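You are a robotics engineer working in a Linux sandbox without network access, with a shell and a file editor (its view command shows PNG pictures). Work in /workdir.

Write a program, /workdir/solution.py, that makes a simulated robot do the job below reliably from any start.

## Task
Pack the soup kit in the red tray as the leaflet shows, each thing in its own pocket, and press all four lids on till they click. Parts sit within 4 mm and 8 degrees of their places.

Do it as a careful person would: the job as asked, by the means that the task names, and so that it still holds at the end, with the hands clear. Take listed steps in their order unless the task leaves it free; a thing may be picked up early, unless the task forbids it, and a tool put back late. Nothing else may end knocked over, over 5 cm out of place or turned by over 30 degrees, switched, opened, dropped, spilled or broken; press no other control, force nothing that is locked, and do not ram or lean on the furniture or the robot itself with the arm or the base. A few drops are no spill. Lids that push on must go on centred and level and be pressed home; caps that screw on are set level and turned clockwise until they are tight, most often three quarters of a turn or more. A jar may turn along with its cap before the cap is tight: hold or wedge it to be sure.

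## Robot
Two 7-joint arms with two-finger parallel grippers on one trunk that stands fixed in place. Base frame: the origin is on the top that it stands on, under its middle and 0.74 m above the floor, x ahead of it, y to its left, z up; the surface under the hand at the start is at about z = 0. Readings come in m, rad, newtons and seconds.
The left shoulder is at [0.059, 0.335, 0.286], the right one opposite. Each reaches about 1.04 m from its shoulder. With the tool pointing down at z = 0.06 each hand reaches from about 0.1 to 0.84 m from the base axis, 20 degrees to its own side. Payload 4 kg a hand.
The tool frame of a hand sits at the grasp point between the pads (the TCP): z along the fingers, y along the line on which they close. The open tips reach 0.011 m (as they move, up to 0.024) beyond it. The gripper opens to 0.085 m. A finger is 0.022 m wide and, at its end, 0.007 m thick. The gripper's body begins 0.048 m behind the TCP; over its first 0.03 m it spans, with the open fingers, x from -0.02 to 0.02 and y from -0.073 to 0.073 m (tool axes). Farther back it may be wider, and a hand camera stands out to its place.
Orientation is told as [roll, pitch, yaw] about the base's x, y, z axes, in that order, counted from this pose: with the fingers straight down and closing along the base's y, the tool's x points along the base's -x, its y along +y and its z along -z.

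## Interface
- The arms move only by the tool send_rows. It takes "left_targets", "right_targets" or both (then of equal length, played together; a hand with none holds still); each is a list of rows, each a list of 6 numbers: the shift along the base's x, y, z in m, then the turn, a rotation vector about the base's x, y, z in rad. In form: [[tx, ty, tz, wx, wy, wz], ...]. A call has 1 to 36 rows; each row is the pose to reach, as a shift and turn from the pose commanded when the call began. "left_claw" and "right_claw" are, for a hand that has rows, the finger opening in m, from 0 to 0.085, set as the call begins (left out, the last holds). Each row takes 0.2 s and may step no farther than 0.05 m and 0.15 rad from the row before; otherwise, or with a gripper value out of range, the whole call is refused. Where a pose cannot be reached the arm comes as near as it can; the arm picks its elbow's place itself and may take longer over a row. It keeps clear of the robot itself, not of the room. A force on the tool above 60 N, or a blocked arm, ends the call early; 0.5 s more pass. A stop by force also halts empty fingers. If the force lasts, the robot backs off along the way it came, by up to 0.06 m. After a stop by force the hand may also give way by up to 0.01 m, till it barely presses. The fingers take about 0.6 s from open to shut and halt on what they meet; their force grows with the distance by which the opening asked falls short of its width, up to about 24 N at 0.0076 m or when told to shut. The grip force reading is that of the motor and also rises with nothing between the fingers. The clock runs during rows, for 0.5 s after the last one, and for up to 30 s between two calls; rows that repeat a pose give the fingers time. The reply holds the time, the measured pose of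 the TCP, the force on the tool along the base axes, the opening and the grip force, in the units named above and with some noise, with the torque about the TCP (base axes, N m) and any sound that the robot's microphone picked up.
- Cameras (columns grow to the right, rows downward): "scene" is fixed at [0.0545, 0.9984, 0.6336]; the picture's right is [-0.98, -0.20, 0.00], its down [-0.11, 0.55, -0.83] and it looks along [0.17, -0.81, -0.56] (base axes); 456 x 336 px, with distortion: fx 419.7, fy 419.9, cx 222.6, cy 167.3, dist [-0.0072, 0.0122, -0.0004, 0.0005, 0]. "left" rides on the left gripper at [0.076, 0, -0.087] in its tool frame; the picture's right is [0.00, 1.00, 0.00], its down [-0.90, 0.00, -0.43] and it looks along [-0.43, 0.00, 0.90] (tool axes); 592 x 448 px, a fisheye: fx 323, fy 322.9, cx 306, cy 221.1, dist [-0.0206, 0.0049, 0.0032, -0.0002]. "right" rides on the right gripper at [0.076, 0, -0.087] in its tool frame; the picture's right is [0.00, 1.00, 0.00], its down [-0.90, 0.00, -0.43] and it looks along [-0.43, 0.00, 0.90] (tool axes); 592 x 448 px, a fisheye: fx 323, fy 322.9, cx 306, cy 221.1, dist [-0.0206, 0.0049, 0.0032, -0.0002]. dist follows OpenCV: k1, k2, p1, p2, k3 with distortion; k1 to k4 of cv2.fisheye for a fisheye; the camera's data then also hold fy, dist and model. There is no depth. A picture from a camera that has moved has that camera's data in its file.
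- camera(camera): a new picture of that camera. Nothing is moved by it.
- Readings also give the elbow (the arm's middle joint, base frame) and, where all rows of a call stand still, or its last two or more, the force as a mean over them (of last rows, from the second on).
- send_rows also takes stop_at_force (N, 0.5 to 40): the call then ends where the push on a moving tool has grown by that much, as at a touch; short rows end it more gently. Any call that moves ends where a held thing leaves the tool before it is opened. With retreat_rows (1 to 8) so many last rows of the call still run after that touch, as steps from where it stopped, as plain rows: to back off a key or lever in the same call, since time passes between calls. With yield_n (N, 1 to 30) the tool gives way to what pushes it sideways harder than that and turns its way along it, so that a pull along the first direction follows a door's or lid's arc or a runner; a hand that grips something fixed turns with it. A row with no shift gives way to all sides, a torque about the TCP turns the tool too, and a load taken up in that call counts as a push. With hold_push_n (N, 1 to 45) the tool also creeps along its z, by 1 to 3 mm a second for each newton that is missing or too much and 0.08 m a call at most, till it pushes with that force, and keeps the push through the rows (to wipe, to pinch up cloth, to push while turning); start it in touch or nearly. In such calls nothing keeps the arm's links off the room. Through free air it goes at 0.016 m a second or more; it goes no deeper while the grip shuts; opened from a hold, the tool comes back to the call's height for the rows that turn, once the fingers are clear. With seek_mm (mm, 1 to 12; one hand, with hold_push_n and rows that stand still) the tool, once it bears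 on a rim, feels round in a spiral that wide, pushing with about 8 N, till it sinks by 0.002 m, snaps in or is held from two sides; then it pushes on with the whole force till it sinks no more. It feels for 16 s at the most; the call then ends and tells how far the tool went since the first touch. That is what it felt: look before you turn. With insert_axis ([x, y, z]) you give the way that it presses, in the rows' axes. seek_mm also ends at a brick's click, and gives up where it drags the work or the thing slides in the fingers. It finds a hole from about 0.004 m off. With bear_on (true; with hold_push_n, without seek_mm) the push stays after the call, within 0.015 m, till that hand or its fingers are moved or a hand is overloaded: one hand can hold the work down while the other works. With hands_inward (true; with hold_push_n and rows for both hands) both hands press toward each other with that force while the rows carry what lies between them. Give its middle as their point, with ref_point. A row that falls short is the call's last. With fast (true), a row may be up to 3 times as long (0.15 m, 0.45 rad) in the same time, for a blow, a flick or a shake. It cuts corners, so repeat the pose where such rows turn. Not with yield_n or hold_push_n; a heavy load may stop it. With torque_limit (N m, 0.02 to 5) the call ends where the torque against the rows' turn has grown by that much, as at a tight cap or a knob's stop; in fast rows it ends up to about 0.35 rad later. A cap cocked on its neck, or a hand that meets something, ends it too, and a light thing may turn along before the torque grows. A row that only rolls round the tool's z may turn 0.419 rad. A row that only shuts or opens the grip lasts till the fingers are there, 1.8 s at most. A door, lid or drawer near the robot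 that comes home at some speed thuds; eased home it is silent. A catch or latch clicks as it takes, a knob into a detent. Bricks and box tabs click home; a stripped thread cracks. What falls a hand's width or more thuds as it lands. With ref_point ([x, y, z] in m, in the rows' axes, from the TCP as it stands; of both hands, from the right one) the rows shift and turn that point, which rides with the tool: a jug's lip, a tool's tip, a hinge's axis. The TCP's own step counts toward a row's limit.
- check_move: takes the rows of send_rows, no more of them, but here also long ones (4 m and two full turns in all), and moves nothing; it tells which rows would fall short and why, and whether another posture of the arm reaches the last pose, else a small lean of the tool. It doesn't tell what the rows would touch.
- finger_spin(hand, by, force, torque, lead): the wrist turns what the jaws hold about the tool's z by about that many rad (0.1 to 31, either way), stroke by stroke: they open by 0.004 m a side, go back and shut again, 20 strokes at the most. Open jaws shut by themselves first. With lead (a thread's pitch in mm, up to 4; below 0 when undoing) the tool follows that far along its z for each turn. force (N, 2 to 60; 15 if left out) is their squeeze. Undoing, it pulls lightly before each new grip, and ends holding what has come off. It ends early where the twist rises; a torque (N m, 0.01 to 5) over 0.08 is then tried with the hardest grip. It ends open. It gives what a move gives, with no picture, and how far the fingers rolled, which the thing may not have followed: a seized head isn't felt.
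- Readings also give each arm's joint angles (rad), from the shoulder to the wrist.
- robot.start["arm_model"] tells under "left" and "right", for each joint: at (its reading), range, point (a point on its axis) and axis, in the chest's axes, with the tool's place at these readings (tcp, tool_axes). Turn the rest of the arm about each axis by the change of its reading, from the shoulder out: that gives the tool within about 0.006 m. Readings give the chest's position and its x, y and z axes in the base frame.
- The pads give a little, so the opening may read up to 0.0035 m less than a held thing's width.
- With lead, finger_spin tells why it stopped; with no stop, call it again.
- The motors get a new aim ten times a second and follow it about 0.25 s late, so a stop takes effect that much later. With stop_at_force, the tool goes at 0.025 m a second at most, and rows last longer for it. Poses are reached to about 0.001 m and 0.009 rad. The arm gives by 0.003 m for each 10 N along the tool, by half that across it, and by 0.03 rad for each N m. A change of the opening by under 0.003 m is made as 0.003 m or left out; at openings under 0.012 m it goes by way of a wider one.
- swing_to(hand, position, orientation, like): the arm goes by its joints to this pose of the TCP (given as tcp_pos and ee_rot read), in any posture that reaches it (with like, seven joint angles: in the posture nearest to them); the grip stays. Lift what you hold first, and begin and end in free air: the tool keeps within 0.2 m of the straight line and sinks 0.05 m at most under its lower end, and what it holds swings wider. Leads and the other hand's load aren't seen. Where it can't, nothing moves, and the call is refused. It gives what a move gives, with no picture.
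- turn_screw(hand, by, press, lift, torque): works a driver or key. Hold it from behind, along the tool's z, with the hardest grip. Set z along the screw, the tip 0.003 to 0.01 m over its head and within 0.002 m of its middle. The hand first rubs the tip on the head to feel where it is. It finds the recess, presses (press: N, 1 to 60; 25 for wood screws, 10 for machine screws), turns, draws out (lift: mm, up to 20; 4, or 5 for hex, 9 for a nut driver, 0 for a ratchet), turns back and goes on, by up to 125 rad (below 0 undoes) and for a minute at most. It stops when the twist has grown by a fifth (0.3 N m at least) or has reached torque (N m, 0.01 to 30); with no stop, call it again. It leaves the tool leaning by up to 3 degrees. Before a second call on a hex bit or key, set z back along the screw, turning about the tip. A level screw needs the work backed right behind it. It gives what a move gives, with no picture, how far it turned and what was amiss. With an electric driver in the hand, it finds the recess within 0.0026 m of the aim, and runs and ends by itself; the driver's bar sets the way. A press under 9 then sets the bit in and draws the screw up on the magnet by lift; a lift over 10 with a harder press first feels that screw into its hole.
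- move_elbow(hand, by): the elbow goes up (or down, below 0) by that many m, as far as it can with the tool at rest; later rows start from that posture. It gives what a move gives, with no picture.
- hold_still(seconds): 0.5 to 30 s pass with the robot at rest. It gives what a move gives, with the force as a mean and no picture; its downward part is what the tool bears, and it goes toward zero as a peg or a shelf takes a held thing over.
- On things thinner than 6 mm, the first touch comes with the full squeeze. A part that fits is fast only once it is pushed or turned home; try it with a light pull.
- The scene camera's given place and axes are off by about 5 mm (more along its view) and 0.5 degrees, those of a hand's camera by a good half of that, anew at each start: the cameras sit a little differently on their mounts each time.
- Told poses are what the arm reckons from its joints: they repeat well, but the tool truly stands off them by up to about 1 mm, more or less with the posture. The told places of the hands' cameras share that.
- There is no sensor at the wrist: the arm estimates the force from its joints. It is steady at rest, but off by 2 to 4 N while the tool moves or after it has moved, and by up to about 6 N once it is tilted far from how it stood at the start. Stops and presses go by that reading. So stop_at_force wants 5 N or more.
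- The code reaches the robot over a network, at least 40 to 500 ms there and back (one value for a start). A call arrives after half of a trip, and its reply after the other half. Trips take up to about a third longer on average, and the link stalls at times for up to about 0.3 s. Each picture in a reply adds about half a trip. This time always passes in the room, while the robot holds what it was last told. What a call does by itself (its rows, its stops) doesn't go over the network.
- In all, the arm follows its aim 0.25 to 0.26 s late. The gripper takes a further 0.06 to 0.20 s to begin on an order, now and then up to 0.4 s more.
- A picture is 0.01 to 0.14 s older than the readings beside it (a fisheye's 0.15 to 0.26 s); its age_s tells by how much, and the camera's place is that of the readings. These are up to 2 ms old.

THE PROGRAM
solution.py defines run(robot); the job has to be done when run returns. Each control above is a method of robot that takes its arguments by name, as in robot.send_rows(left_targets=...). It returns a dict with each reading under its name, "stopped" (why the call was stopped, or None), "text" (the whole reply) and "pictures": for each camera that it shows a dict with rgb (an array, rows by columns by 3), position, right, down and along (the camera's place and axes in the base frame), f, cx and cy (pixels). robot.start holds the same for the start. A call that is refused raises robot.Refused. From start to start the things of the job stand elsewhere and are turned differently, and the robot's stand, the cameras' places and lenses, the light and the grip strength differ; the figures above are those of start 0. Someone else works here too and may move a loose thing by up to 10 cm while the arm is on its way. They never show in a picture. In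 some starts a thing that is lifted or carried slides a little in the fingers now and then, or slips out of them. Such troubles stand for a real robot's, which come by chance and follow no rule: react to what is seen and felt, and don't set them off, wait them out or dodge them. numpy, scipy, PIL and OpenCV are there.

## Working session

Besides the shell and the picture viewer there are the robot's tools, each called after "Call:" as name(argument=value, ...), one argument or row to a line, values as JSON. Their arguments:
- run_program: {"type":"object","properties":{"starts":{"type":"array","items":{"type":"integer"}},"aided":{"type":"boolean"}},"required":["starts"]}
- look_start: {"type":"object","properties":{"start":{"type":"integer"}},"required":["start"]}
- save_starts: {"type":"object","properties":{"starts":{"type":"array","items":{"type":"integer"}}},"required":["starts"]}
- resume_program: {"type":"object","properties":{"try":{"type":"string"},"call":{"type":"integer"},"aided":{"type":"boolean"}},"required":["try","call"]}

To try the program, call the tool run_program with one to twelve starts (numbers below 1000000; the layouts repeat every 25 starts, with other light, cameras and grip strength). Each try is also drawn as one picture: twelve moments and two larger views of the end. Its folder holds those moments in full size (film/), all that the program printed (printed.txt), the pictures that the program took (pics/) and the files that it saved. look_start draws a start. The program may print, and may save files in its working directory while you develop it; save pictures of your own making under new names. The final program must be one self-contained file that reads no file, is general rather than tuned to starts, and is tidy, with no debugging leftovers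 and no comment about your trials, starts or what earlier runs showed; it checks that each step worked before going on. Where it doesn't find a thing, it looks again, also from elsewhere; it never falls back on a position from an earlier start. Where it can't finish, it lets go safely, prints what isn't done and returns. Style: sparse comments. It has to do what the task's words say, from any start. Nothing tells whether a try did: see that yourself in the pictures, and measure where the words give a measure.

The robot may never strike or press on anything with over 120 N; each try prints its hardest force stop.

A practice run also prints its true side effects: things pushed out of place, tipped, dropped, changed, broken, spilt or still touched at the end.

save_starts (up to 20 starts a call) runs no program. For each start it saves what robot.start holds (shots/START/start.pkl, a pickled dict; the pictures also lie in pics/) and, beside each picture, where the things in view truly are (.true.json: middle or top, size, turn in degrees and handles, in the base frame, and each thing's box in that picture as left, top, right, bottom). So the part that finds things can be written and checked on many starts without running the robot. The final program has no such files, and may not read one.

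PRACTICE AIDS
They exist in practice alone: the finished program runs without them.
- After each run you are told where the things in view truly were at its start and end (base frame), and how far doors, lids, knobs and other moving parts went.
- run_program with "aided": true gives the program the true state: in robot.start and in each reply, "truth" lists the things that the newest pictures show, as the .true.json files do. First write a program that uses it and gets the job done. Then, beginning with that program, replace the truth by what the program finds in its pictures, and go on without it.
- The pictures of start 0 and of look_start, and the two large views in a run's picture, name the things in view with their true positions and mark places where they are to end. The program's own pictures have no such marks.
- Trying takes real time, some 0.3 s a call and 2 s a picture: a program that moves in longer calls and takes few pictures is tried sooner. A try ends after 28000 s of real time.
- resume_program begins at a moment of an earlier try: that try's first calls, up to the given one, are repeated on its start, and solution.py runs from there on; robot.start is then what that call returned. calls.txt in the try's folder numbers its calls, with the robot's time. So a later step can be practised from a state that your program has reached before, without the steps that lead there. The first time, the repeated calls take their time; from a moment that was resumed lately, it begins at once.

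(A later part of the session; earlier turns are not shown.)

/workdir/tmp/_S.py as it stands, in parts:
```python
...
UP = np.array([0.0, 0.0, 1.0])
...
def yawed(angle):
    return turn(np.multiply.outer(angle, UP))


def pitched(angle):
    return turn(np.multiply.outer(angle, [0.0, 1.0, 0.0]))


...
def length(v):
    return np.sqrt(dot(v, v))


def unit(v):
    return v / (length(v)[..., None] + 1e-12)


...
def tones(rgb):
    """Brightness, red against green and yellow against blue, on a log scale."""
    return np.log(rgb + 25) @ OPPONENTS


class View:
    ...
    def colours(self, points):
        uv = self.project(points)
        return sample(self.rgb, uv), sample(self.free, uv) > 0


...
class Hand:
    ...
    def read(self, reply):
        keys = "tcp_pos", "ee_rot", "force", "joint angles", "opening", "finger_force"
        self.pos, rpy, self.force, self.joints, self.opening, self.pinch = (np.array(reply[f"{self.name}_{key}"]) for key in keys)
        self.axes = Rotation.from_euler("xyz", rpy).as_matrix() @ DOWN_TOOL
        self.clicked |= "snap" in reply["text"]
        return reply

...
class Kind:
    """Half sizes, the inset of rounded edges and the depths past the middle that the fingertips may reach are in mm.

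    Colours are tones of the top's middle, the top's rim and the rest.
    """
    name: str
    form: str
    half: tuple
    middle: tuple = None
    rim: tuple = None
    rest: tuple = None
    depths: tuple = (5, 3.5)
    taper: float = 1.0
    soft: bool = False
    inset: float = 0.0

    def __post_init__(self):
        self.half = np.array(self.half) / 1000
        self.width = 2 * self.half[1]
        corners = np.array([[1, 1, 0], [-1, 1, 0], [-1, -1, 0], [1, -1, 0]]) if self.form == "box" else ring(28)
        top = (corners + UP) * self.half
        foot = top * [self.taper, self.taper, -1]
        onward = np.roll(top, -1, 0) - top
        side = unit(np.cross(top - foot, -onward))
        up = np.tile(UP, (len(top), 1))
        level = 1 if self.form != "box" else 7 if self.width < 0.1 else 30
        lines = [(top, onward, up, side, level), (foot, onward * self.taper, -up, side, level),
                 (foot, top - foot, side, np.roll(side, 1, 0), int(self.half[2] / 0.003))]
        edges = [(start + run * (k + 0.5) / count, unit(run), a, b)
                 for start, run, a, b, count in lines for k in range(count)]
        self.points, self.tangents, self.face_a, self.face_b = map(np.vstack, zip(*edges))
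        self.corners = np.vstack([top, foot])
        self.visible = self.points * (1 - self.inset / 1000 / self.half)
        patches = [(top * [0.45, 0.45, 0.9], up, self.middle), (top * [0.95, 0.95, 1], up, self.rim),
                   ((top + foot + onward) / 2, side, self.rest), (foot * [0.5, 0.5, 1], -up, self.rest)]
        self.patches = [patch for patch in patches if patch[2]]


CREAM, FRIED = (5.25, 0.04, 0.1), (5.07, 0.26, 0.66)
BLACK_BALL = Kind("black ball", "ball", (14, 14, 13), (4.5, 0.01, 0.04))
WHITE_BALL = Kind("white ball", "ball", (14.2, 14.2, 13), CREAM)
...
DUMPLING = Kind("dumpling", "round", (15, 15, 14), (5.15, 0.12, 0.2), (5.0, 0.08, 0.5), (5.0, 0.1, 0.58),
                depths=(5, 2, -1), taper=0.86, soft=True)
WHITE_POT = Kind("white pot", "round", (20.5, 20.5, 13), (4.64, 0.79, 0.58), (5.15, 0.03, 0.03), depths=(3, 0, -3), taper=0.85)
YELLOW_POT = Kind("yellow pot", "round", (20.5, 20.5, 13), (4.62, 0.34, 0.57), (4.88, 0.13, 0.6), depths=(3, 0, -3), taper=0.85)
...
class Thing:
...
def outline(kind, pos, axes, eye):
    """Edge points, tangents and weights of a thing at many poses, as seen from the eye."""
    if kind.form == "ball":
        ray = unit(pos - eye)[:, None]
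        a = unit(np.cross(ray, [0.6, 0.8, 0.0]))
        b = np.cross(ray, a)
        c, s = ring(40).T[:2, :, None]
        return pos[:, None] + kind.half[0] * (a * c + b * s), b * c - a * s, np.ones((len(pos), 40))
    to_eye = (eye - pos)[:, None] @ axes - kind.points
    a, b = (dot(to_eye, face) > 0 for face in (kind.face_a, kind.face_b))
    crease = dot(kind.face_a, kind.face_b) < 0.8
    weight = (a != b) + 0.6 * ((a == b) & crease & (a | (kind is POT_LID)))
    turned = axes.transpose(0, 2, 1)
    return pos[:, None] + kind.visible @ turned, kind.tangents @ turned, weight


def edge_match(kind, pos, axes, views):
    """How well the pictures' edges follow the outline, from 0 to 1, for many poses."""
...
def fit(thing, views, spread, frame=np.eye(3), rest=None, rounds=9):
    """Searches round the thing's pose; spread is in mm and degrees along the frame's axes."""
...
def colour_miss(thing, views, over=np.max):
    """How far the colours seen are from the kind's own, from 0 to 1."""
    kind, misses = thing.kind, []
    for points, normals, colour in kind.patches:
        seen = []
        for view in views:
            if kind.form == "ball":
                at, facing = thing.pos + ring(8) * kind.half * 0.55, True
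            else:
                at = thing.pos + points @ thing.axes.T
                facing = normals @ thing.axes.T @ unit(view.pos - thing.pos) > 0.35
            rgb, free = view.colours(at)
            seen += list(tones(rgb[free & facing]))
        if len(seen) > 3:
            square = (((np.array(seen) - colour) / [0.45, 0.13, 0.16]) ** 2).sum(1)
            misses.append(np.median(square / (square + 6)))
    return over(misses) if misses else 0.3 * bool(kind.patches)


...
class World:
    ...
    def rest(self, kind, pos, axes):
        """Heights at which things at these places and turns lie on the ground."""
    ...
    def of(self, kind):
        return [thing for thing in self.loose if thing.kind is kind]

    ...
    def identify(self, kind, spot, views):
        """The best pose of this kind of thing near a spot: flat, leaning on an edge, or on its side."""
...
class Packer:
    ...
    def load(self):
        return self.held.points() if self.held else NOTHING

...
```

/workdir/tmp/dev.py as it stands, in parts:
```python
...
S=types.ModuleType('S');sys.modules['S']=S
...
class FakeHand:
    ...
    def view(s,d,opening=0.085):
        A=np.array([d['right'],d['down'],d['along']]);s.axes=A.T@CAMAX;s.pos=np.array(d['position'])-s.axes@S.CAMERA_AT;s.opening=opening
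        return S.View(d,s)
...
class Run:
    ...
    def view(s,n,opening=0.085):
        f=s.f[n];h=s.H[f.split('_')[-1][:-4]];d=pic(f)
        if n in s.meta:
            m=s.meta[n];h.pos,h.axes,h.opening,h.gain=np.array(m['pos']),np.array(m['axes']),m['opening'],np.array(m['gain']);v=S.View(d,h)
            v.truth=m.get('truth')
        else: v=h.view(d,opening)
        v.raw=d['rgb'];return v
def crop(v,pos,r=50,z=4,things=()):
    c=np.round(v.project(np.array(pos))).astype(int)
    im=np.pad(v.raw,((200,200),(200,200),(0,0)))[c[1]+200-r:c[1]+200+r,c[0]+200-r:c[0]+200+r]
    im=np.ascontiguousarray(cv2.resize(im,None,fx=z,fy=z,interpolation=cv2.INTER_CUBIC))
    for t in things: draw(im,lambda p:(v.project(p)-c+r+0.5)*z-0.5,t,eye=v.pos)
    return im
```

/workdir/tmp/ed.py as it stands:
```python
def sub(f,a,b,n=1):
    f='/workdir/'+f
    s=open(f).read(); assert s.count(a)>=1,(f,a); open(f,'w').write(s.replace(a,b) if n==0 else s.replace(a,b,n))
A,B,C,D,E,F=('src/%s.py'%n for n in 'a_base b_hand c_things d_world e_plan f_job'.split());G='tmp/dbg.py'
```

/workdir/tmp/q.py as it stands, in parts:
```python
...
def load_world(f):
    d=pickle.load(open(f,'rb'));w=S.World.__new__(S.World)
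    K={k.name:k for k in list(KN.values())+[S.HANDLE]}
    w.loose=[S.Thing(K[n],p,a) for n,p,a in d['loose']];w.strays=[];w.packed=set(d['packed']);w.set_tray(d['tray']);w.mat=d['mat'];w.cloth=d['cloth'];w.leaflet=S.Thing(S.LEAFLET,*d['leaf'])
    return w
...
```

```bash
cd /workdir/tmp && cat > du.py <<'E'
from q import *
import re
def cases(name,runs,lying=None):
    out=[]
    for run in runs:
        L=open(run+'/log.txt').read().splitlines();R=None
        worlds=sorted(int(re.findall(r'world(\d+)',f)[0]) for f in glob.glob(run+'/world*.pkl'))
        last=0
        for l in L:
            m=re.match(r'\s*(\d+)\s+\S+\s+(\w+)',l)
            if not m: continue
            n=int(m[1])
            if m[2]=='use': last=n
            g=re.search(r'locate <%s \[([^\]]*)\] tilt (\d+) yaw (-?\d+)'%name,l)
            if g and (lying is None or (int(g[2])>45)==lying):
                R=R or Run(run)
                w=load_world(run+'/world%d.pkl'%max(k for k in worlds if k<=n))
                out.append(dict(run=run[-12:],n=n,w=w,pos=np.array(g[1].split(),float)/1000,tilt=int(g[2]),yaw=int(g[3]),views=[R.view(k) for k in R.meta if last<k<=n]))
    return out
RUNS=sorted(glob.glob('/workdir/runs/04[469]_*'))
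RUNS=[r for r in RUNS if os.path.exists(r+'/log.txt') and glob.glob(r+'/world*.pkl')]
if __name__=='__main__':
    ims=[]
    for c in cases('dumpling',RUNS,True):
        if '121' in c['run'] and c['n']>1200: continue
        w=c['w'];w.loose=[];k=S.DUMPLING
        def posed(axes): return S.Thing(k,np.r_[c['pos'][:2],w.rest(k,c['pos'],axes)],axes)
        H=[S.fit(posed(S.yawed(a)@S.pitched(np.pi/2)),c['views'],(3,3,0,0,0,15),rest=w.rest) for a in np.arange(8)*np.pi/4]
        H.sort(key=lambda t:-t.score+0.6*S.colour_miss(t,c['views']))
        other=[t for t in H if t.axes[:,2]@H[0].axes[:,2]<0.7][0]
        U=[S.fit(posed(a),c['views'],(3,3,0,0,0,0),rest=w.rest) for a in (np.eye(3),S.pitched(np.pi))]
        f=lambda t:'%.2f/%s'%(t.score,np.round(S.colour_miss(t,c['views'],np.array),2))
        print(c['run'],c['n'],len(c['views']),'side',f(H[0]),'| other',f(other),'| up',f(U[0]),'down',f(U[1]),'| ident tilt %.0f'%np.degrees(w.identify(k,c['pos'],c['views']).tilt))
        ims.append(np.hstack([crop(v,H[0].pos,r=42,z=2,things=H[:1]) for v in (c['views']*5)[:5]]))
    cv2.imwrite('o.png',np.vstack(ims[1::2][:7])[:,:,::-1])
E
python3 du.py
```

```text
/044_start11 759 5 side 0.54/[0.14 0.26 0.03 0.24] | other 0.44/[0.47 0.56 0.03 0.56] | up 0.34/[0.49 0.5  0.21] down 0.47/[0.2  0.02] | ident tilt 90
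/044_start15 698 5 side 0.53/[0.14 0.2  0.04 0.14] | other 0.42/[0.52 0.57 0.04 0.57] | up 0.33/[0.47 0.54 0.19] down 0.44/[0.16 0.04] | ident tilt 90
/044_start19 858 5 side 0.57/[0.15 0.26 0.03 0.21] | other 0.43/[0.45 0.6  0.03 0.55] | up 0.36/[0.48 0.53 0.25] down 0.50/[0.22 0.02] | ident tilt 90
s/044_start3 882 5 side 0.59/[0.12 0.2  0.04 0.34] | other 0.45/[0.49 0.56 0.04 0.53] | up 0.35/[0.45 0.56 0.23] down 0.49/[0.22 0.04] | ident tilt 90
046_start105 744 5 side 0.52/[0.26 0.34 0.04 0.12] | other 0.43/[0.5  0.58 0.04 0.58] | up 0.31/[0.43 0.51 0.14] down 0.43/[0.11 0.05] | ident tilt 90
046_start118 758 5 side 0.56/[0.17 0.33 0.04 0.16] | other 0.43/[0.49 0.57 0.05 0.56] | up 0.35/[0.47 0.47 0.21] down 0.48/[0.21 0.05] | ident tilt 90
049_start108 803 5 side 0.56/[0.03 0.17] | other 0.46/[0.47 0.61 0.02] | up 0.42/[0.47 0.32 0.09] down 0.46/[0.08 0.03] | ident tilt 90
049_start108 942 5 side 0.64/[0.19 0.27 0.04 0.17] | other 0.51/[0.56 0.66 0.05 0.53] | up 0.39/[0.46 0.39 0.15] down 0.50/[0.13 0.05] | ident tilt 90
049_start121 844 5 side 0.52/[0.28 0.54 0.03 0.17] | other 0.42/[0.44 0.6  0.02 0.57] | up 0.31/[0.44 0.47 0.12] down 0.48/[0.11 0.02] | ident tilt 180
049_start121 964 5 side 0.41/[0.07 0.23 0.04 0.35] | other 0.37/[0.54 0.54 0.08 0.07] | up 0.31/[0.37 0.58 0.06] down 0.41/[0.09 0.08] | ident tilt 180
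049_start121 1007 5 side 0.43/[0.48 0.71 0.03 0.54] | other 0.44/[0.31 0.36 0.03 0.75] | up 0.31/[0.47 0.67 0.44] down 0.46/[0.11 0.03] | ident tilt 180
049_start121 1143 5 side 0.37/[0.48 0.64 0.04 0.07] | other 0.44/[0.33 0.34 0.03 0.74] | up 0.33/[0.45 0.67 0.13] down 0.45/[0.18 0.03] | ident tilt 180
049_start122 786 5 side 0.58/[0.07 0.19 0.05 0.36] | other 0.45/[0.45 0.58 0.05 0.54] | up 0.37/[0.5  0.47 0.23] down 0.50/[0.25 0.05] | ident tilt 90
```

View /workdir/tmp/o.png

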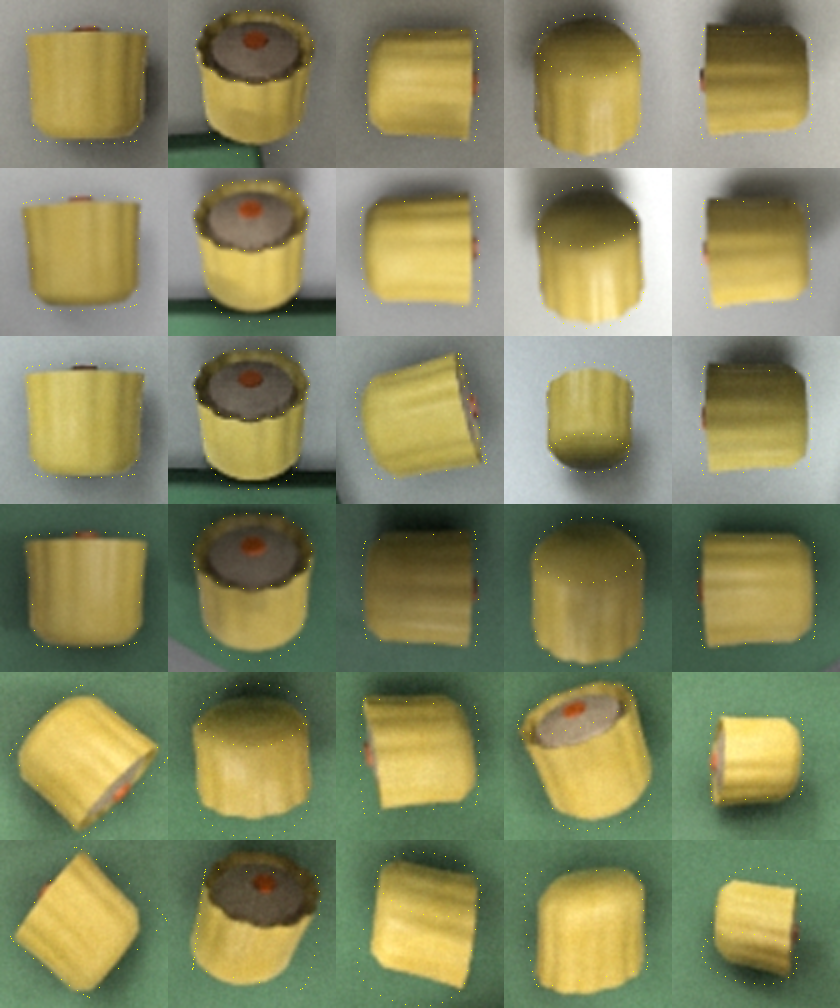

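```bash
cd /workdir/tmp && python3 - <<'E'
from ed import *
s=open('/workdir/'+C).read()
a=s.index('        top = (corners + UP) * self.half');b=s.index('        self.patches = [')
s=s[:a]+'''        levels = [(corners * width + UP * height) * self.half for width, height in self.profile]
        top, foot = levels[0], levels[-1]
        onward = np.roll(top, -1, 0) - top
        up = np.tile(UP, (len(top), 1))
        faces = [up] + [unit(np.cross(a - b, -onward)) for a, b in zip(levels, levels[1:])] + [-up]
        count = 1 if self.form != "box" else 7 if self.width < 0.1 else 30
        lines = [(level, np.roll(level, -1, 0) - level, a, b, count) for level, a, b in zip(levels, faces, faces[1:])]
        lines += [(b, a - b, side, np.roll(side, 1, 0), int(length(a - b)[0] / 0.006))
                  for a, b, side in zip(levels, levels[1:], faces[1:])]
        edges = [(start + run * (k + 0.5) / count, unit(run), a, b)
                 for start, run, a, b, count in lines for k in range(count)]
        self.points, self.tangents, self.face_a, self.face_b = map(np.vstack, zip(*edges))
        self.corners = np.vstack(levels)
        self.visible = self.points * (1 - self.inset / 1000 / self.half)
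        patches = [(top * [0.45, 0.45, 0.9], up, self.middle), (top * [0.95, 0.95, 1], up, self.rim),
                   ((top + levels[1] + onward) / 2, faces[1], self.rest), (foot * [0.5, 0.5, 1], -up, self.rest)]
'''+s[b:]
s=s.replace('    taper: float = 1.0\n','    profile: tuple = ((1, 1), (1, -1))\n')
s=s.replace('taper=0.85)','profile=CUP)').replace('taper=0.86, soft=True)','profile=((0.98, 0.9), (0.92, -0.68), (0.7, -1)), soft=True)')
s=s.replace('BLACK_BALL = Kind','CUP = (1, 1), (0.85, -1)\nBLACK_BALL = Kind',1)
s=s.replace('''    Colours are tones of the top's middle, the top's rim and the rest.
''','''    Colours are tones of the top's middle, the top's rim and the rest. The profile lists width and height from the top
    down, as shares of the half sizes.
''')
s=s.replace('kind.face_b) < 0.8','kind.face_b) < 0.45')
open('/workdir/'+C,'w').write(s)
E
cat > du2.py <<'E'
from du import *
from dataclasses import replace
from scipy.optimize import minimize
Cs=[c for c in cases('dumpling',RUNS,True) if '121' not in c['run'] or c['n']<900]
T=[]
for c in Cs:
    w=c['w'];w.loose=[];k=S.DUMPLING
    def posed(axes): return S.Thing(k,np.r_[c['pos'][:2],w.rest(k,c['pos'],axes)],axes)
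    H=[S.fit(posed(S.yawed(a)@S.pitched(1.54)),c['views'],(3,3,0,0,0,15),rest=w.rest) for a in np.arange(8)*np.pi/4]
    T.append(max(H,key=lambda t:t.score))
print([round(t.score,2) for t in T])
def kind(x): return S.Kind('d','round',(15,15,14),profile=((x[0],x[1]),(x[2],x[3]),(x[4],-1)))
x=np.array([.98,.9,.92,-.68,.7])
for it in range(3):
    def cost(x):
        k=kind(x);return -np.mean([S.edge_match(k,t.pos[None],t.axes[None],c['views'])[0] for t,c in zip(T,Cs)])
    r=minimize(cost,x,method='Nelder-Mead',options=dict(initial_simplex=np.vstack([x,x+np.eye(5)*.04]),maxfev=150));x=r.x
    T=[S.fit(replace(t,kind=kind(x)),c['views'],(1,1,1,0,0,3)) for t,c in zip(T,Cs)]
    print(x,r.fun,[round(t.score,2) for t in T],[round(t.pos[2]*1000,1) for t in T])
E
python3 du2.py
```

```text
[np.float64(0.76), np.float64(0.76), np.float64(0.74), np.float64(0.76), np.float64(0.76), np.float64(0.74), np.float64(0.77), np.float64(0.81), np.float64(0.77), np.float64(0.75)]
[ 0.97  0.9   0.95 -0.67  0.69] -0.7652622161495065 [np.float64(0.76), np.float64(0.78), np.float64(0.75), np.float64(0.78), np.float64(0.77), np.float64(0.75), np.float64(0.78), np.float64(0.81), np.float64(0.77), np.float64(0.75)] [np.float64(14.1), np.float64(13.4), np.float64(13.6), np.float64(13.5), np.float64(13.6), np.float64(13.5), np.float64(14.0), np.float64(24.0), np.float64(13.9), np.float64(13.7)]
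[ 0.97  0.9   0.95 -0.67  0.69] -0.7721289800089584 [np.float64(0.76), np.float64(0.78), np.float64(0.75), np.float64(0.78), np.float64(0.78), np.float64(0.75), np.float64(0.78), np.float64(0.81), np.float64(0.77), np.float64(0.75)] [np.float64(14.0), np.float64(13.2), np.float64(13.5), np.float64(13.5), np.float64(13.6), np.float64(13.5), np.float64(13.9), np.float64(24.0), np.float64(13.8), np.float64(13.7)]
[ 0.97  0.9   0.95 -0.67  0.69] -0.7721709033091699 [np.float64(0.76), np.float64(0.78), np.float64(0.75), np.float64(0.78), np.float64(0.78), np.float64(0.75), np.float64(0.78), np.float64(0.81), np.float64(0.77), np.float64(0.75)] [np.float64(14.0), np.float64(13.2), np.float64(13.5), np.float64(13.5), np.float64(13.5), np.float64(13.4), np.float64(13.9), np.float64(24.0), np.float64(13.8), np.float64(13.7)]
```

```bash
cd /workdir/tmp && python3 - <<'E'
from ed import *
sub(C,'((0.98, 0.9), (0.92, -0.68), (0.7, -1))','((0.97, 0.9), (0.95, -0.67), (0.69, -1))')
sub(C,'''    kind, misses = thing.kind, []
    for points''','''    kind, misses = thing.kind, []
    leeway = np.array([0.45, 0.13, 0.16]) + np.array([0.6, 0, 0.04]) * np.sin(thing.tilt)  # sides may lie in the shade
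    for points''')
sub(C,'/ [0.45, 0.13, 0.16]) ** 2)','/ leeway) ** 2)')
E
sed -i 's/np.pi\/2)),c/1.54)),c/' du.py; python3 du.py; python3 - <<'E'
import sys;sys.path.insert(0,'/workdir/tmp')
from du import *
for c in cases('dumpling',RUNS,False)[::3]:
    w=c['w'];w.loose=[];t=w.identify(S.DUMPLING,c['pos'],c['views'])
    print(c['run'],c['n'],len(c['views']),'tilt %.0f s %.2f'%(np.degrees(t.tilt),t.score),(t.pos-c['pos'])*1000)
E
```

```text
/044_start11 759 5 side 0.76/[0.03 0.08 0.02 0.08] | other 0.46/[0.31 0.29 0.02 0.12] | up 0.44/[0.49 0.25 0.2 ] down 0.49/[0.37 0.02] | ident tilt 90
/044_start15 698 5 side 0.76/[0.04 0.06 0.03 0.03] | other 0.47/[0.35 0.37 0.03 0.09] | up 0.42/[0.47 0.31 0.14] down 0.49/[0.28 0.04] | ident tilt 90
/044_start19 858 5 side 0.74/[0.03 0.08 0.02 0.07] | other 0.52/[0.32 0.44 0.02 0.41] | up 0.46/[0.49 0.32 0.22] down 0.54/[0.37 0.03] | ident tilt 90
s/044_start3 882 5 side 0.76/[0.03 0.07 0.02 0.14] | other 0.49/[0.32 0.42 0.02 0.04] | up 0.45/[0.45 0.34 0.21] down 0.50/[0.36 0.04] | ident tilt 90
046_start105 744 5 side 0.76/[0.06 0.09 0.02 0.03] | other 0.47/[0.4  0.4  0.03 0.13] | up 0.40/[0.44 0.23 0.12] down 0.49/[0.18 0.04] | ident tilt 90
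046_start118 758 5 side 0.73/[0.04 0.08 0.03 0.04] | other 0.46/[0.35 0.21 0.03 0.1 ] | up 0.43/[0.48 0.28 0.21] down 0.52/[0.3  0.05] | ident tilt 90
049_start108 803 5 side 0.78/[0.01 0.05] | other 0.55/[0.34 0.39 0.02 0.05] | up 0.49/[0.48 0.12 0.05] down 0.51/[0.3  0.03] | ident tilt 90
049_start108 942 5 side 0.81/[0.05 0.05 0.02 0.05] | other 0.50/[0.4  0.38 0.02 0.36] | up 0.48/[0.46 0.16 0.13] down 0.54/[0.22 0.04] | ident tilt 90
049_start121 844 5 side 0.77/[0.08 0.24 0.02 0.08] | other 0.49/[0.36 0.43 0.02 0.41] | up 0.43/[0.45 0.24 0.09] down 0.50/[0.26 0.02] | ident tilt 90
049_start121 964 5 side 0.63/[0.02 0.08 0.02 0.15] | other 0.47/[0.4  0.37 0.04 0.03] | up 0.40/[0.39 0.41 0.08] down 0.55/[0.18 0.08] | ident tilt 90
049_start121 1007 5 side 0.65/[0.11 0.2  0.01 0.14] | other 0.47/[0.34 0.62 0.01 0.02] | up 0.38/[0.47 0.56 0.13] down 0.51/[0.44 0.03] | ident tilt 90
049_start121 1143 5 side 0.60/[0.1  0.19 0.02 0.23] | other 0.46/[0.34 0.42 0.02 0.03] | up 0.40/[0.46 0.53 0.11] down 0.52/[0.35 0.03] | ident tilt 90
049_start122 786 5 side 0.75/[0.02 0.08 0.03 0.15] | other 0.51/[0.31 0.44 0.03 0.42] | up 0.47/[0.5  0.37 0.24] down 0.55/[0.37 0.05] | ident tilt 90
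/044_start11 713 1 tilt 0 s 0.71 [-0.01  0.03  0.  ]
/044_start13 933 1 tilt 0 s 0.72 [-0.15 -0.03  0.  ]
/044_start16 912 1 tilt 0 s 0.70 [-0.05 -0.02  0.  ]
/044_start19 812 1 tilt 0 s 0.65 [-0.16 -1.84  0.  ]
s/044_start3 836 3 tilt 5 s 0.62 [0.8  0.02 1.3 ]
s/044_start4 776 1 tilt 0 s 0.62 [ 0.35 -1.59  0.  ]
046_start100 770 1 tilt 0 s 0.70 [-0.22  0.25  0.  ]
046_start101 825 1 tilt 0 s 0.66 [-0.31 -1.85  0.  ]
046_start102 1069 3 tilt 0 s 0.59 [-0.14 -0.03  0.  ]
046_start106 764 1 tilt 0 s 0.70 [-0.08 -0.36  0.  ]
046_start107 815 1 tilt 0 s 0.71 [ 0.   -0.04  0.  ]
046_start110 957 3 tilt 0 s 0.50 [-0.01  0.11  2.7 ]
046_start118 697 1 tilt 0 s 0.72 [0.15 0.07 0.  ]
049_start108 968 1 tilt 0 s 0.63 [-1.56 -1.24  0.  ]
049_start120 1057 1 tilt 0 s 0.71 [-0.08 -0.1   0.  ]
049_start122 737 1 tilt 0 s 0.67 [-0.19 -1.29  0.  ]
049_start123 769 3 tilt 0 s 0.59 [ 0.   -0.28  0.  ]
```

```bash
cd /workdir/tmp && cat > du3.py <<'E'
from du import *
from dataclasses import replace
Cs=[c for c in cases('dumpling',RUNS,False) if len(c['views'])==1]
for c in Cs:
    s=int(c['run'].split('start')[1])%25;T=[]
    for f in glob.glob('/workdir/shots/%d/pics/*.true.json'%s):
        d=json.load(open(f));T+=[o['centre'] for o in (d if isinstance(d,list) else d['things']) if o['name']=='dumpling' and o['tilt']<3]
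    if c['views'][0].truth: T=[o['centre'] for o in c['views'][0].truth if o['name']=='dumpling']
    c['true']=min(np.array(T).reshape(-1,3),key=lambda p:np.linalg.norm(p-c['pos']),default=np.zeros(3))
Cs=[c for c in Cs if np.linalg.norm(c['true']-c['pos'])<0.005]
print(len(Cs),'old rms',np.sqrt(np.mean([S.length((c['true']-c['pos'])[:2])**2 for c in Cs]))*1000)
for r in (0.96,0.98,1.0,1.02):
    k=replace(S.DUMPLING,half=(15,15,14),profile=((r,0.9),(0.95,-0.67),(0.69,-1)))
    E=[];sc=[]
    for c in Cs:
      for d in ([0,0,0],[.002,0,0],[0,-.002,0]):
        t=S.fit(S.Thing(k,c['pos']+d,np.eye(3)),c['views'],(3,3,0,0,0,0));E.append(S.length((t.pos-c['true'])[:2])*1000);sc.append(t.score)
    print(r,'rms %.2f max %.2f score %.2f'%(np.sqrt(np.mean(np.square(E))),max(E),np.mean(sc)))
ims=[crop(c['views'][0],c['pos'],r=42,z=2,things=[S.Thing(S.DUMPLING,c['true'],np.eye(3))]) for c in Cs[:14]]
cv2.imwrite('o.png',np.vstack([np.hstack(ims[:7]),np.hstack(ims[7:14])])[:,:,::-1])
E
python3 du3.py
```

```text
35 old rms 0.9449111825230629
0.96 rms 1.73 max 3.10 score 0.72
0.98 rms 0.96 max 1.98 score 0.74
1.0 rms 0.95 max 1.74 score 0.75
1.02 rms 0.93 max 1.69 score 0.76
```

View /workdir/tmp/o.png

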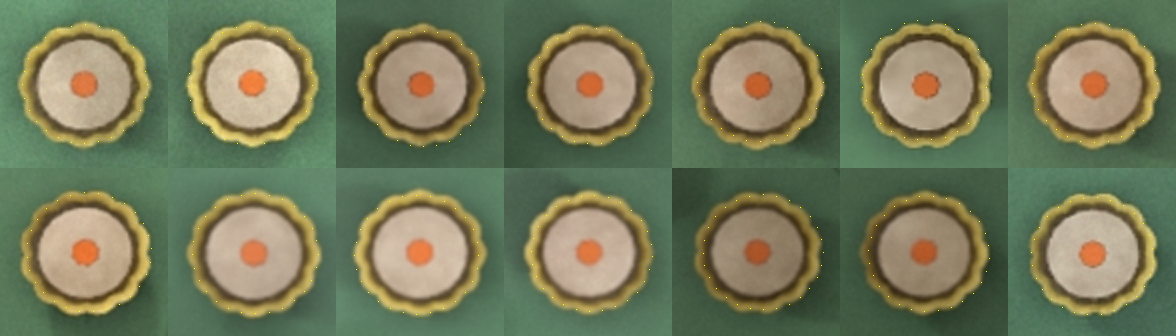

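```bash
cd /workdir/tmp && python3 - <<'E'
from ed import *
sub(C,'((0.97, 0.9), (0.95, -0.67), (0.69, -1))','((1, 0.9), (0.95, -0.67), (0.69, -1))')
E
python3 du.py | cut -c1-150; cd ..; for r in runs/028_start1 runs/029_start{1,3,7,21} runs/044_start{3,16,19,9} runs/046_start{101,102,108,110,112} runs/049_start{114,120,122}; do echo "== $r"; python3 - $r <<'E'
import sys,re
L=open(sys.argv[1]+'/log.txt').read().splitlines();n=0;seen=set()
for i,l in enumerate(L):
    if re.search(r' pick <',l) and 'fit in' not in l: n+=1;pk=l
    if 'PRINT Trouble' in l and l.split('Trouble')[1] not in seen and 'out of reach' not in l:
        seen.add(l.split('Trouble')[1])
        g=[x for x in L[max(0,i-14):i] if ' grip ' in x]
        nx=[x for x in L[i:] if ' locate <' in x][:1]
        print('  lift',n,re.search(r'<[^>]*>',pk)[0][:50],'|',l.split('Trouble:')[1][:55],'|',g[-1].split('open')[-1] if g else '','| then',re.search(r'<[^>]*>',nx[0])[0] if nx else '')
E
done
```

```text
/044_start11 759 5 side 0.76/[0.04 0.08 0.02 0.09] | other 0.44/[0.31 0.35 0.02 0.12] | up 0.41/[0.49 0.41 0.21] down 0.49/[0.4  0.02] | ident tilt 90
/044_start15 698 5 side 0.75/[0.04 0.06 0.03 0.03] | other 0.46/[0.34 0.42 0.03 0.08] | up 0.39/[0.47 0.45 0.14] down 0.48/[0.3  0.04] | ident tilt 90
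/044_start19 858 5 side 0.73/[0.03 0.09 0.02 0.07] | other 0.49/[0.32 0.47 0.02 0.41] | up 0.42/[0.49 0.43 0.23] down 0.54/[0.39 0.03] | ident tilt 90
s/044_start3 882 5 side 0.75/[0.03 0.07 0.02 0.14] | other 0.48/[0.32 0.44 0.02 0.04] | up 0.42/[0.45 0.47 0.21] down 0.51/[0.37 0.04] | ident tilt 90
046_start105 744 5 side 0.75/[0.06 0.09 0.02 0.03] | other 0.46/[0.27 0.43 0.02 0.06] | up 0.36/[0.43 0.45 0.12] down 0.49/[0.2  0.04] | ident tilt 90
046_start118 758 5 side 0.73/[0.04 0.1  0.03 0.03] | other 0.44/[0.35 0.34 0.02 0.09] | up 0.40/[0.48 0.42 0.22] down 0.53/[0.31 0.05] | ident tilt 90
049_start108 803 5 side 0.77/[0.01 0.05] | other 0.52/[0.33 0.45 0.02 0.05] | up 0.47/[0.47 0.29 0.07] down 0.50/[0.33 0.03] | ident tilt 90
049_start108 942 5 side 0.80/[0.05 0.06 0.01 0.05] | other 0.51/[0.45 0.46 0.02 0.06] | up 0.45/[0.45 0.32 0.12] down 0.54/[0.24 0.04] | ident tilt 90
049_start121 844 5 side 0.77/[0.08 0.31 0.02 0.07] | other 0.48/[0.36 0.45 0.02 0.41] | up 0.39/[0.45 0.44 0.08] down 0.50/[0.28 0.02] | ident tilt 90
049_start121 964 5 side 0.63/[0.02 0.13 0.02 0.16] | other 0.46/[0.39 0.35 0.05 0.03] | up 0.38/[0.39 0.42 0.07] down 0.55/[0.2  0.08] | ident tilt 90
049_start121 1007 5 side 0.64/[0.11 0.21 0.01 0.1 ] | other 0.46/[0.34 0.62 0.01 0.02] | up 0.34/[0.46 0.61 0.39] down 0.51/[0.45 0.03] | ident tilt 9
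049_start121 1143 5 side 0.59/[0.11 0.21 0.02 0.23] | other 0.45/[0.34 0.5  0.02 0.03] | up 0.36/[0.45 0.6  0.14] down 0.51/[0.4  0.03] | ident tilt 9
049_start122 786 5 side 0.74/[0.02 0.07 0.03 0.14] | other 0.45/[0.37 0.33 0.05 0.1 ] | up 0.43/[0.5  0.42 0.25] down 0.55/[0.38 0.06] | ident tilt 90
== runs/028_start1
  lift 2 <yellow pot [162.1 103.7  13. ] tilt 0 yaw 0 s0.81 |  stopped in row 4 (right hand): the held thing left the |  40.1  | then <yellow pot [430.9 188.3  26. ] tilt 0 yaw 0 s0.73>
== runs/029_start1
  lift 8 <pot lid [ 127.9 -225.4    4.5] tilt 0 yaw 0 s0.47 |  the pot lid was missed |  0.0  | then <pot lid [ 116.6 -125.     4.5] tilt 0 yaw 0 s0.43>
  lift 21 <dumpling [480.8 365.6  24. ] tilt 0 yaw 0 s0.73> |  stopped in row 5 (left hand): the held thing left the  |  32.5  | then <dumpling [481.2 365.6  24. ] tilt 0 yaw 0 s0.73>
== runs/029_start3
  lift 21 <dumpling [443.3 551.8  14.8] tilt 90 yaw 92 s0.36 |  stopped in row 5 (left hand): the held thing left the  |  32.4  | then 
  lift 21 <dumpling [443.3 551.8  14.8] tilt 90 yaw 92 s0.36 |  the dumpling is not where it was |  41.6  | then 
== runs/029_start7
  lift 3 <blue pot [229.2 172.1  23. ] tilt 0 yaw 0 s0.75> |  the blue pot has moved |  52.8  | then <blue pot [257.6 231.4  23. ] tilt 0 yaw 0 s0.77>
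  lift 20 <tofu [391.5 331.5  22. ] tilt 0 yaw -25 s0.80> |  stopped in row 5 (left hand): the held thing left the  |  32.4  | then <tofu [392.7 333.9  22. ] tilt 0 yaw -24 s0.56>
  lift 21 <tofu [392.7 333.9  22. ] tilt 0 yaw -24 s0.56> |  the tofu is not where it was in the fingers |  25.6  | then <tofu [369.5 339.3  22. ] tilt 0 yaw 0 s0.56>
== runs/029_start21
  lift 7 <pot lid [119.1  32.5   4.5] tilt 0 yaw 0 s0.44> |  the pot lid is not where it was in the fingers |  45.1  | then <pot lid [270.9  78.8  14.5] tilt 0 yaw 0 s0.75>
  lift 8 <pot lid [270.9  78.8  14.5] tilt 0 yaw 0 s0.75> |  the pot lid does not go on |  | then <pot lid [240.4 100.6  14.5] tilt 0 yaw 0 s0.72>
== runs/044_start3
  lift 20 <dumpling [495.2 320.1  21. ] tilt 0 yaw 0 s0.67> |  the dumpling was missed |  27.6/1.0N  | then <dumpling [494.7 320.   22.5] tilt 0 yaw 0 s0.68>
== runs/044_start16
  lift 2 <yellow pot [161.8 -55.9  13. ] tilt 0 yaw 0 s0.80 |  stopped in row 3 (left hand): the held thing left the  |  39.6/18.3N  | then <yellow pot [115.  60.  13.] tilt 0 yaw 0 s0.84>
  lift 2 <yellow pot [161.8 -55.9  13. ] tilt 0 yaw 0 s0.80 |  the yellow pot is not where it was |  53.3/0.0N  | then <yellow pot [115.  60.  13.] tilt 0 yaw 0 s0.84>
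  lift 22 <dumpling [482. 389.  24.] tilt 0 yaw 0 s0.58> |  the dumpling was missed |  28.1/0.7N  | then <dumpling [481.3 388.8  24. ] tilt 0 yaw 0 s0.71>
== runs/044_start19
  lift 7 <pot lid [ 173.9 -326.8    4.5] tilt 0 yaw 0 s0.45 |  the pot lid was missed |  0.0/21.3N  | then <pot lid [ 218.8 -407.3    4.5] tilt 0 yaw 0 s0.37>
  lift 7 <pot lid [ 173.9 -326.8    4.5] tilt 0 yaw 0 s0.45 |  no pot lid is in sight |  85.1/0.2N  | then <pot lid [ 218.8 -407.3    4.5] tilt 0 yaw 0 s0.37>
== runs/044_start9
  lift 7 <pot lid [219.7 -89.6  14.5] tilt 0 yaw 0 s0.65> |  there is no room to set the pot lid down |  45.5/43.5N  | then <pot lid [290.    8.   14.5] tilt 0 yaw 0 s0.68>
== runs/046_start101
  lift 20 <dumpling [479.6 366.   24. ] tilt 0 yaw 0 s0.74> |  stopped in row 9 (left hand): the held thing left the  |  28.1/0.8N  | then <dumpling [380.6 340.   24. ] tilt 0 yaw 0 s0.72>
== runs/046_start102
  lift 1 <white pot [232.2 169.7  23. ] tilt 0 yaw 0 s0.82> |  the white pot has moved |  53.3/0.1N  | then <white pot [252.5 226.1  23. ] tilt 0 yaw 0 s0.83>
  lift 2 <white pot [252.5 226.1  23. ] tilt 0 yaw 0 s0.83> |  stopped in row 3 (right hand): the held thing left the |  40.3/20.0N  | then <white pot [264.8 235.1  23. ] tilt 0 yaw 0 s0.82>
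== runs/046_start108
  lift 10 <white ball [240.1 169.5  23. ] tilt 0 yaw 0 s0.84 |  there is no room for the white ball |  27.3/8.5N  | then <white ball [239.3 169.7  23. ] tilt 0 yaw 0 s0.85>
== runs/046_start110
  lift 14 <black ball [239.5 290.5  23. ] tilt 0 yaw 0 s0.73 |  the tray has moved |  31.6/0.1N  | then <black ball [364.8 257.7  26. ] tilt 0 yaw 0 s0.68>
== runs/046_start112
  lift 18 <tofu [390.7 329.8  22. ] tilt 0 yaw -25 s0.80> |  the tofu has moved |  42.0/0.0N  | then <tofu [312.  390.6  22. ] tilt 0 yaw -34 s0.83>
== runs/049_start114
  lift 4 <pot lid [ 254.7 -115.5   14.5] tilt 0 yaw 0 s0.69 |  stopped in row 18 (left hand): the held thing left the |  45.3/31.7N  | then 
== runs/049_start120
  lift 1 <white pot [172.3 294.2  13. ] tilt 0 yaw 0 s0.56> |  stopped in row 10 (right hand): the held thing left th |  39.9/18.3N  | then <white pot [429.8 248.2  26.6] tilt 4 yaw 0 s0.70>
  lift 3 <yellow pot [168.5 161.9  13. ] tilt 0 yaw 0 s0.72 |  stopped in row 4 (right hand): the held thing left the |  40.5/18.3N  | then <yellow pot [204.5 165.1  23. ] tilt 0 yaw 0 s0.69>
  lift 6 <pot lid [259.3  32.9  14.5] tilt 0 yaw 0 s0.66> |  the pot lid has slid in the fingers |  45.6/27.6N  | then <pot lid [291.1  12.4  14.5] tilt 0 yaw 0 s0.69>
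== runs/049_start122
  lift 4 <pot lid [ 252.7 -144.1   14.5] tilt 0 yaw 0 s0.69 |  stopped in row 5 (left hand): the held thing left the  |  45.6/35.5N  | then <pot lid [280.7 -94.7  14.5] tilt 0 yaw 0 s0.69>
```

```bash
cd /workdir/tmp && cat > pc.py <<'E'
from du import *
for k in (S.WHITE_POT,S.YELLOW_POT,S.BLUE_POT):
    T=[]
    for run in RUNS[8:16]:
        R=Run(run);w=load_world(sorted(glob.glob(run+'/world*.pkl'),key=len)[0]);t=w.of(k)[0]
        pts=(k.corners[:28]+k.corners[28:])/2;nrm=S.unit(pts*[1,1,0])
        for n in list(R.meta)[:28]:
            v=R.view(n);f=nrm@S.unit(v.pos-t.pos)>0.45
            rgb,free=v.colours(t.pos+pts)
            if (free&f).sum()>3 and S.length(v.pos-t.pos)<0.4: T.append(np.median(S.tones(rgb[free&f]),0))
    print(k.name,len(T),np.percentile(T,[15,50,85],axis=0).ravel())
E
python3 pc.py
```

```text
white pot 69 [ 4.32 -0.12  0.04  4.4  -0.07  0.1   4.52  0.    0.13]
yellow pot 47 [4.18 0.02 0.31 4.24 0.08 0.52 4.35 0.12 0.84]
blue pot 45 [ 4.03 -0.4  -0.31  4.12 -0.31 -0.23  4.25 -0.06 -0.13]
```

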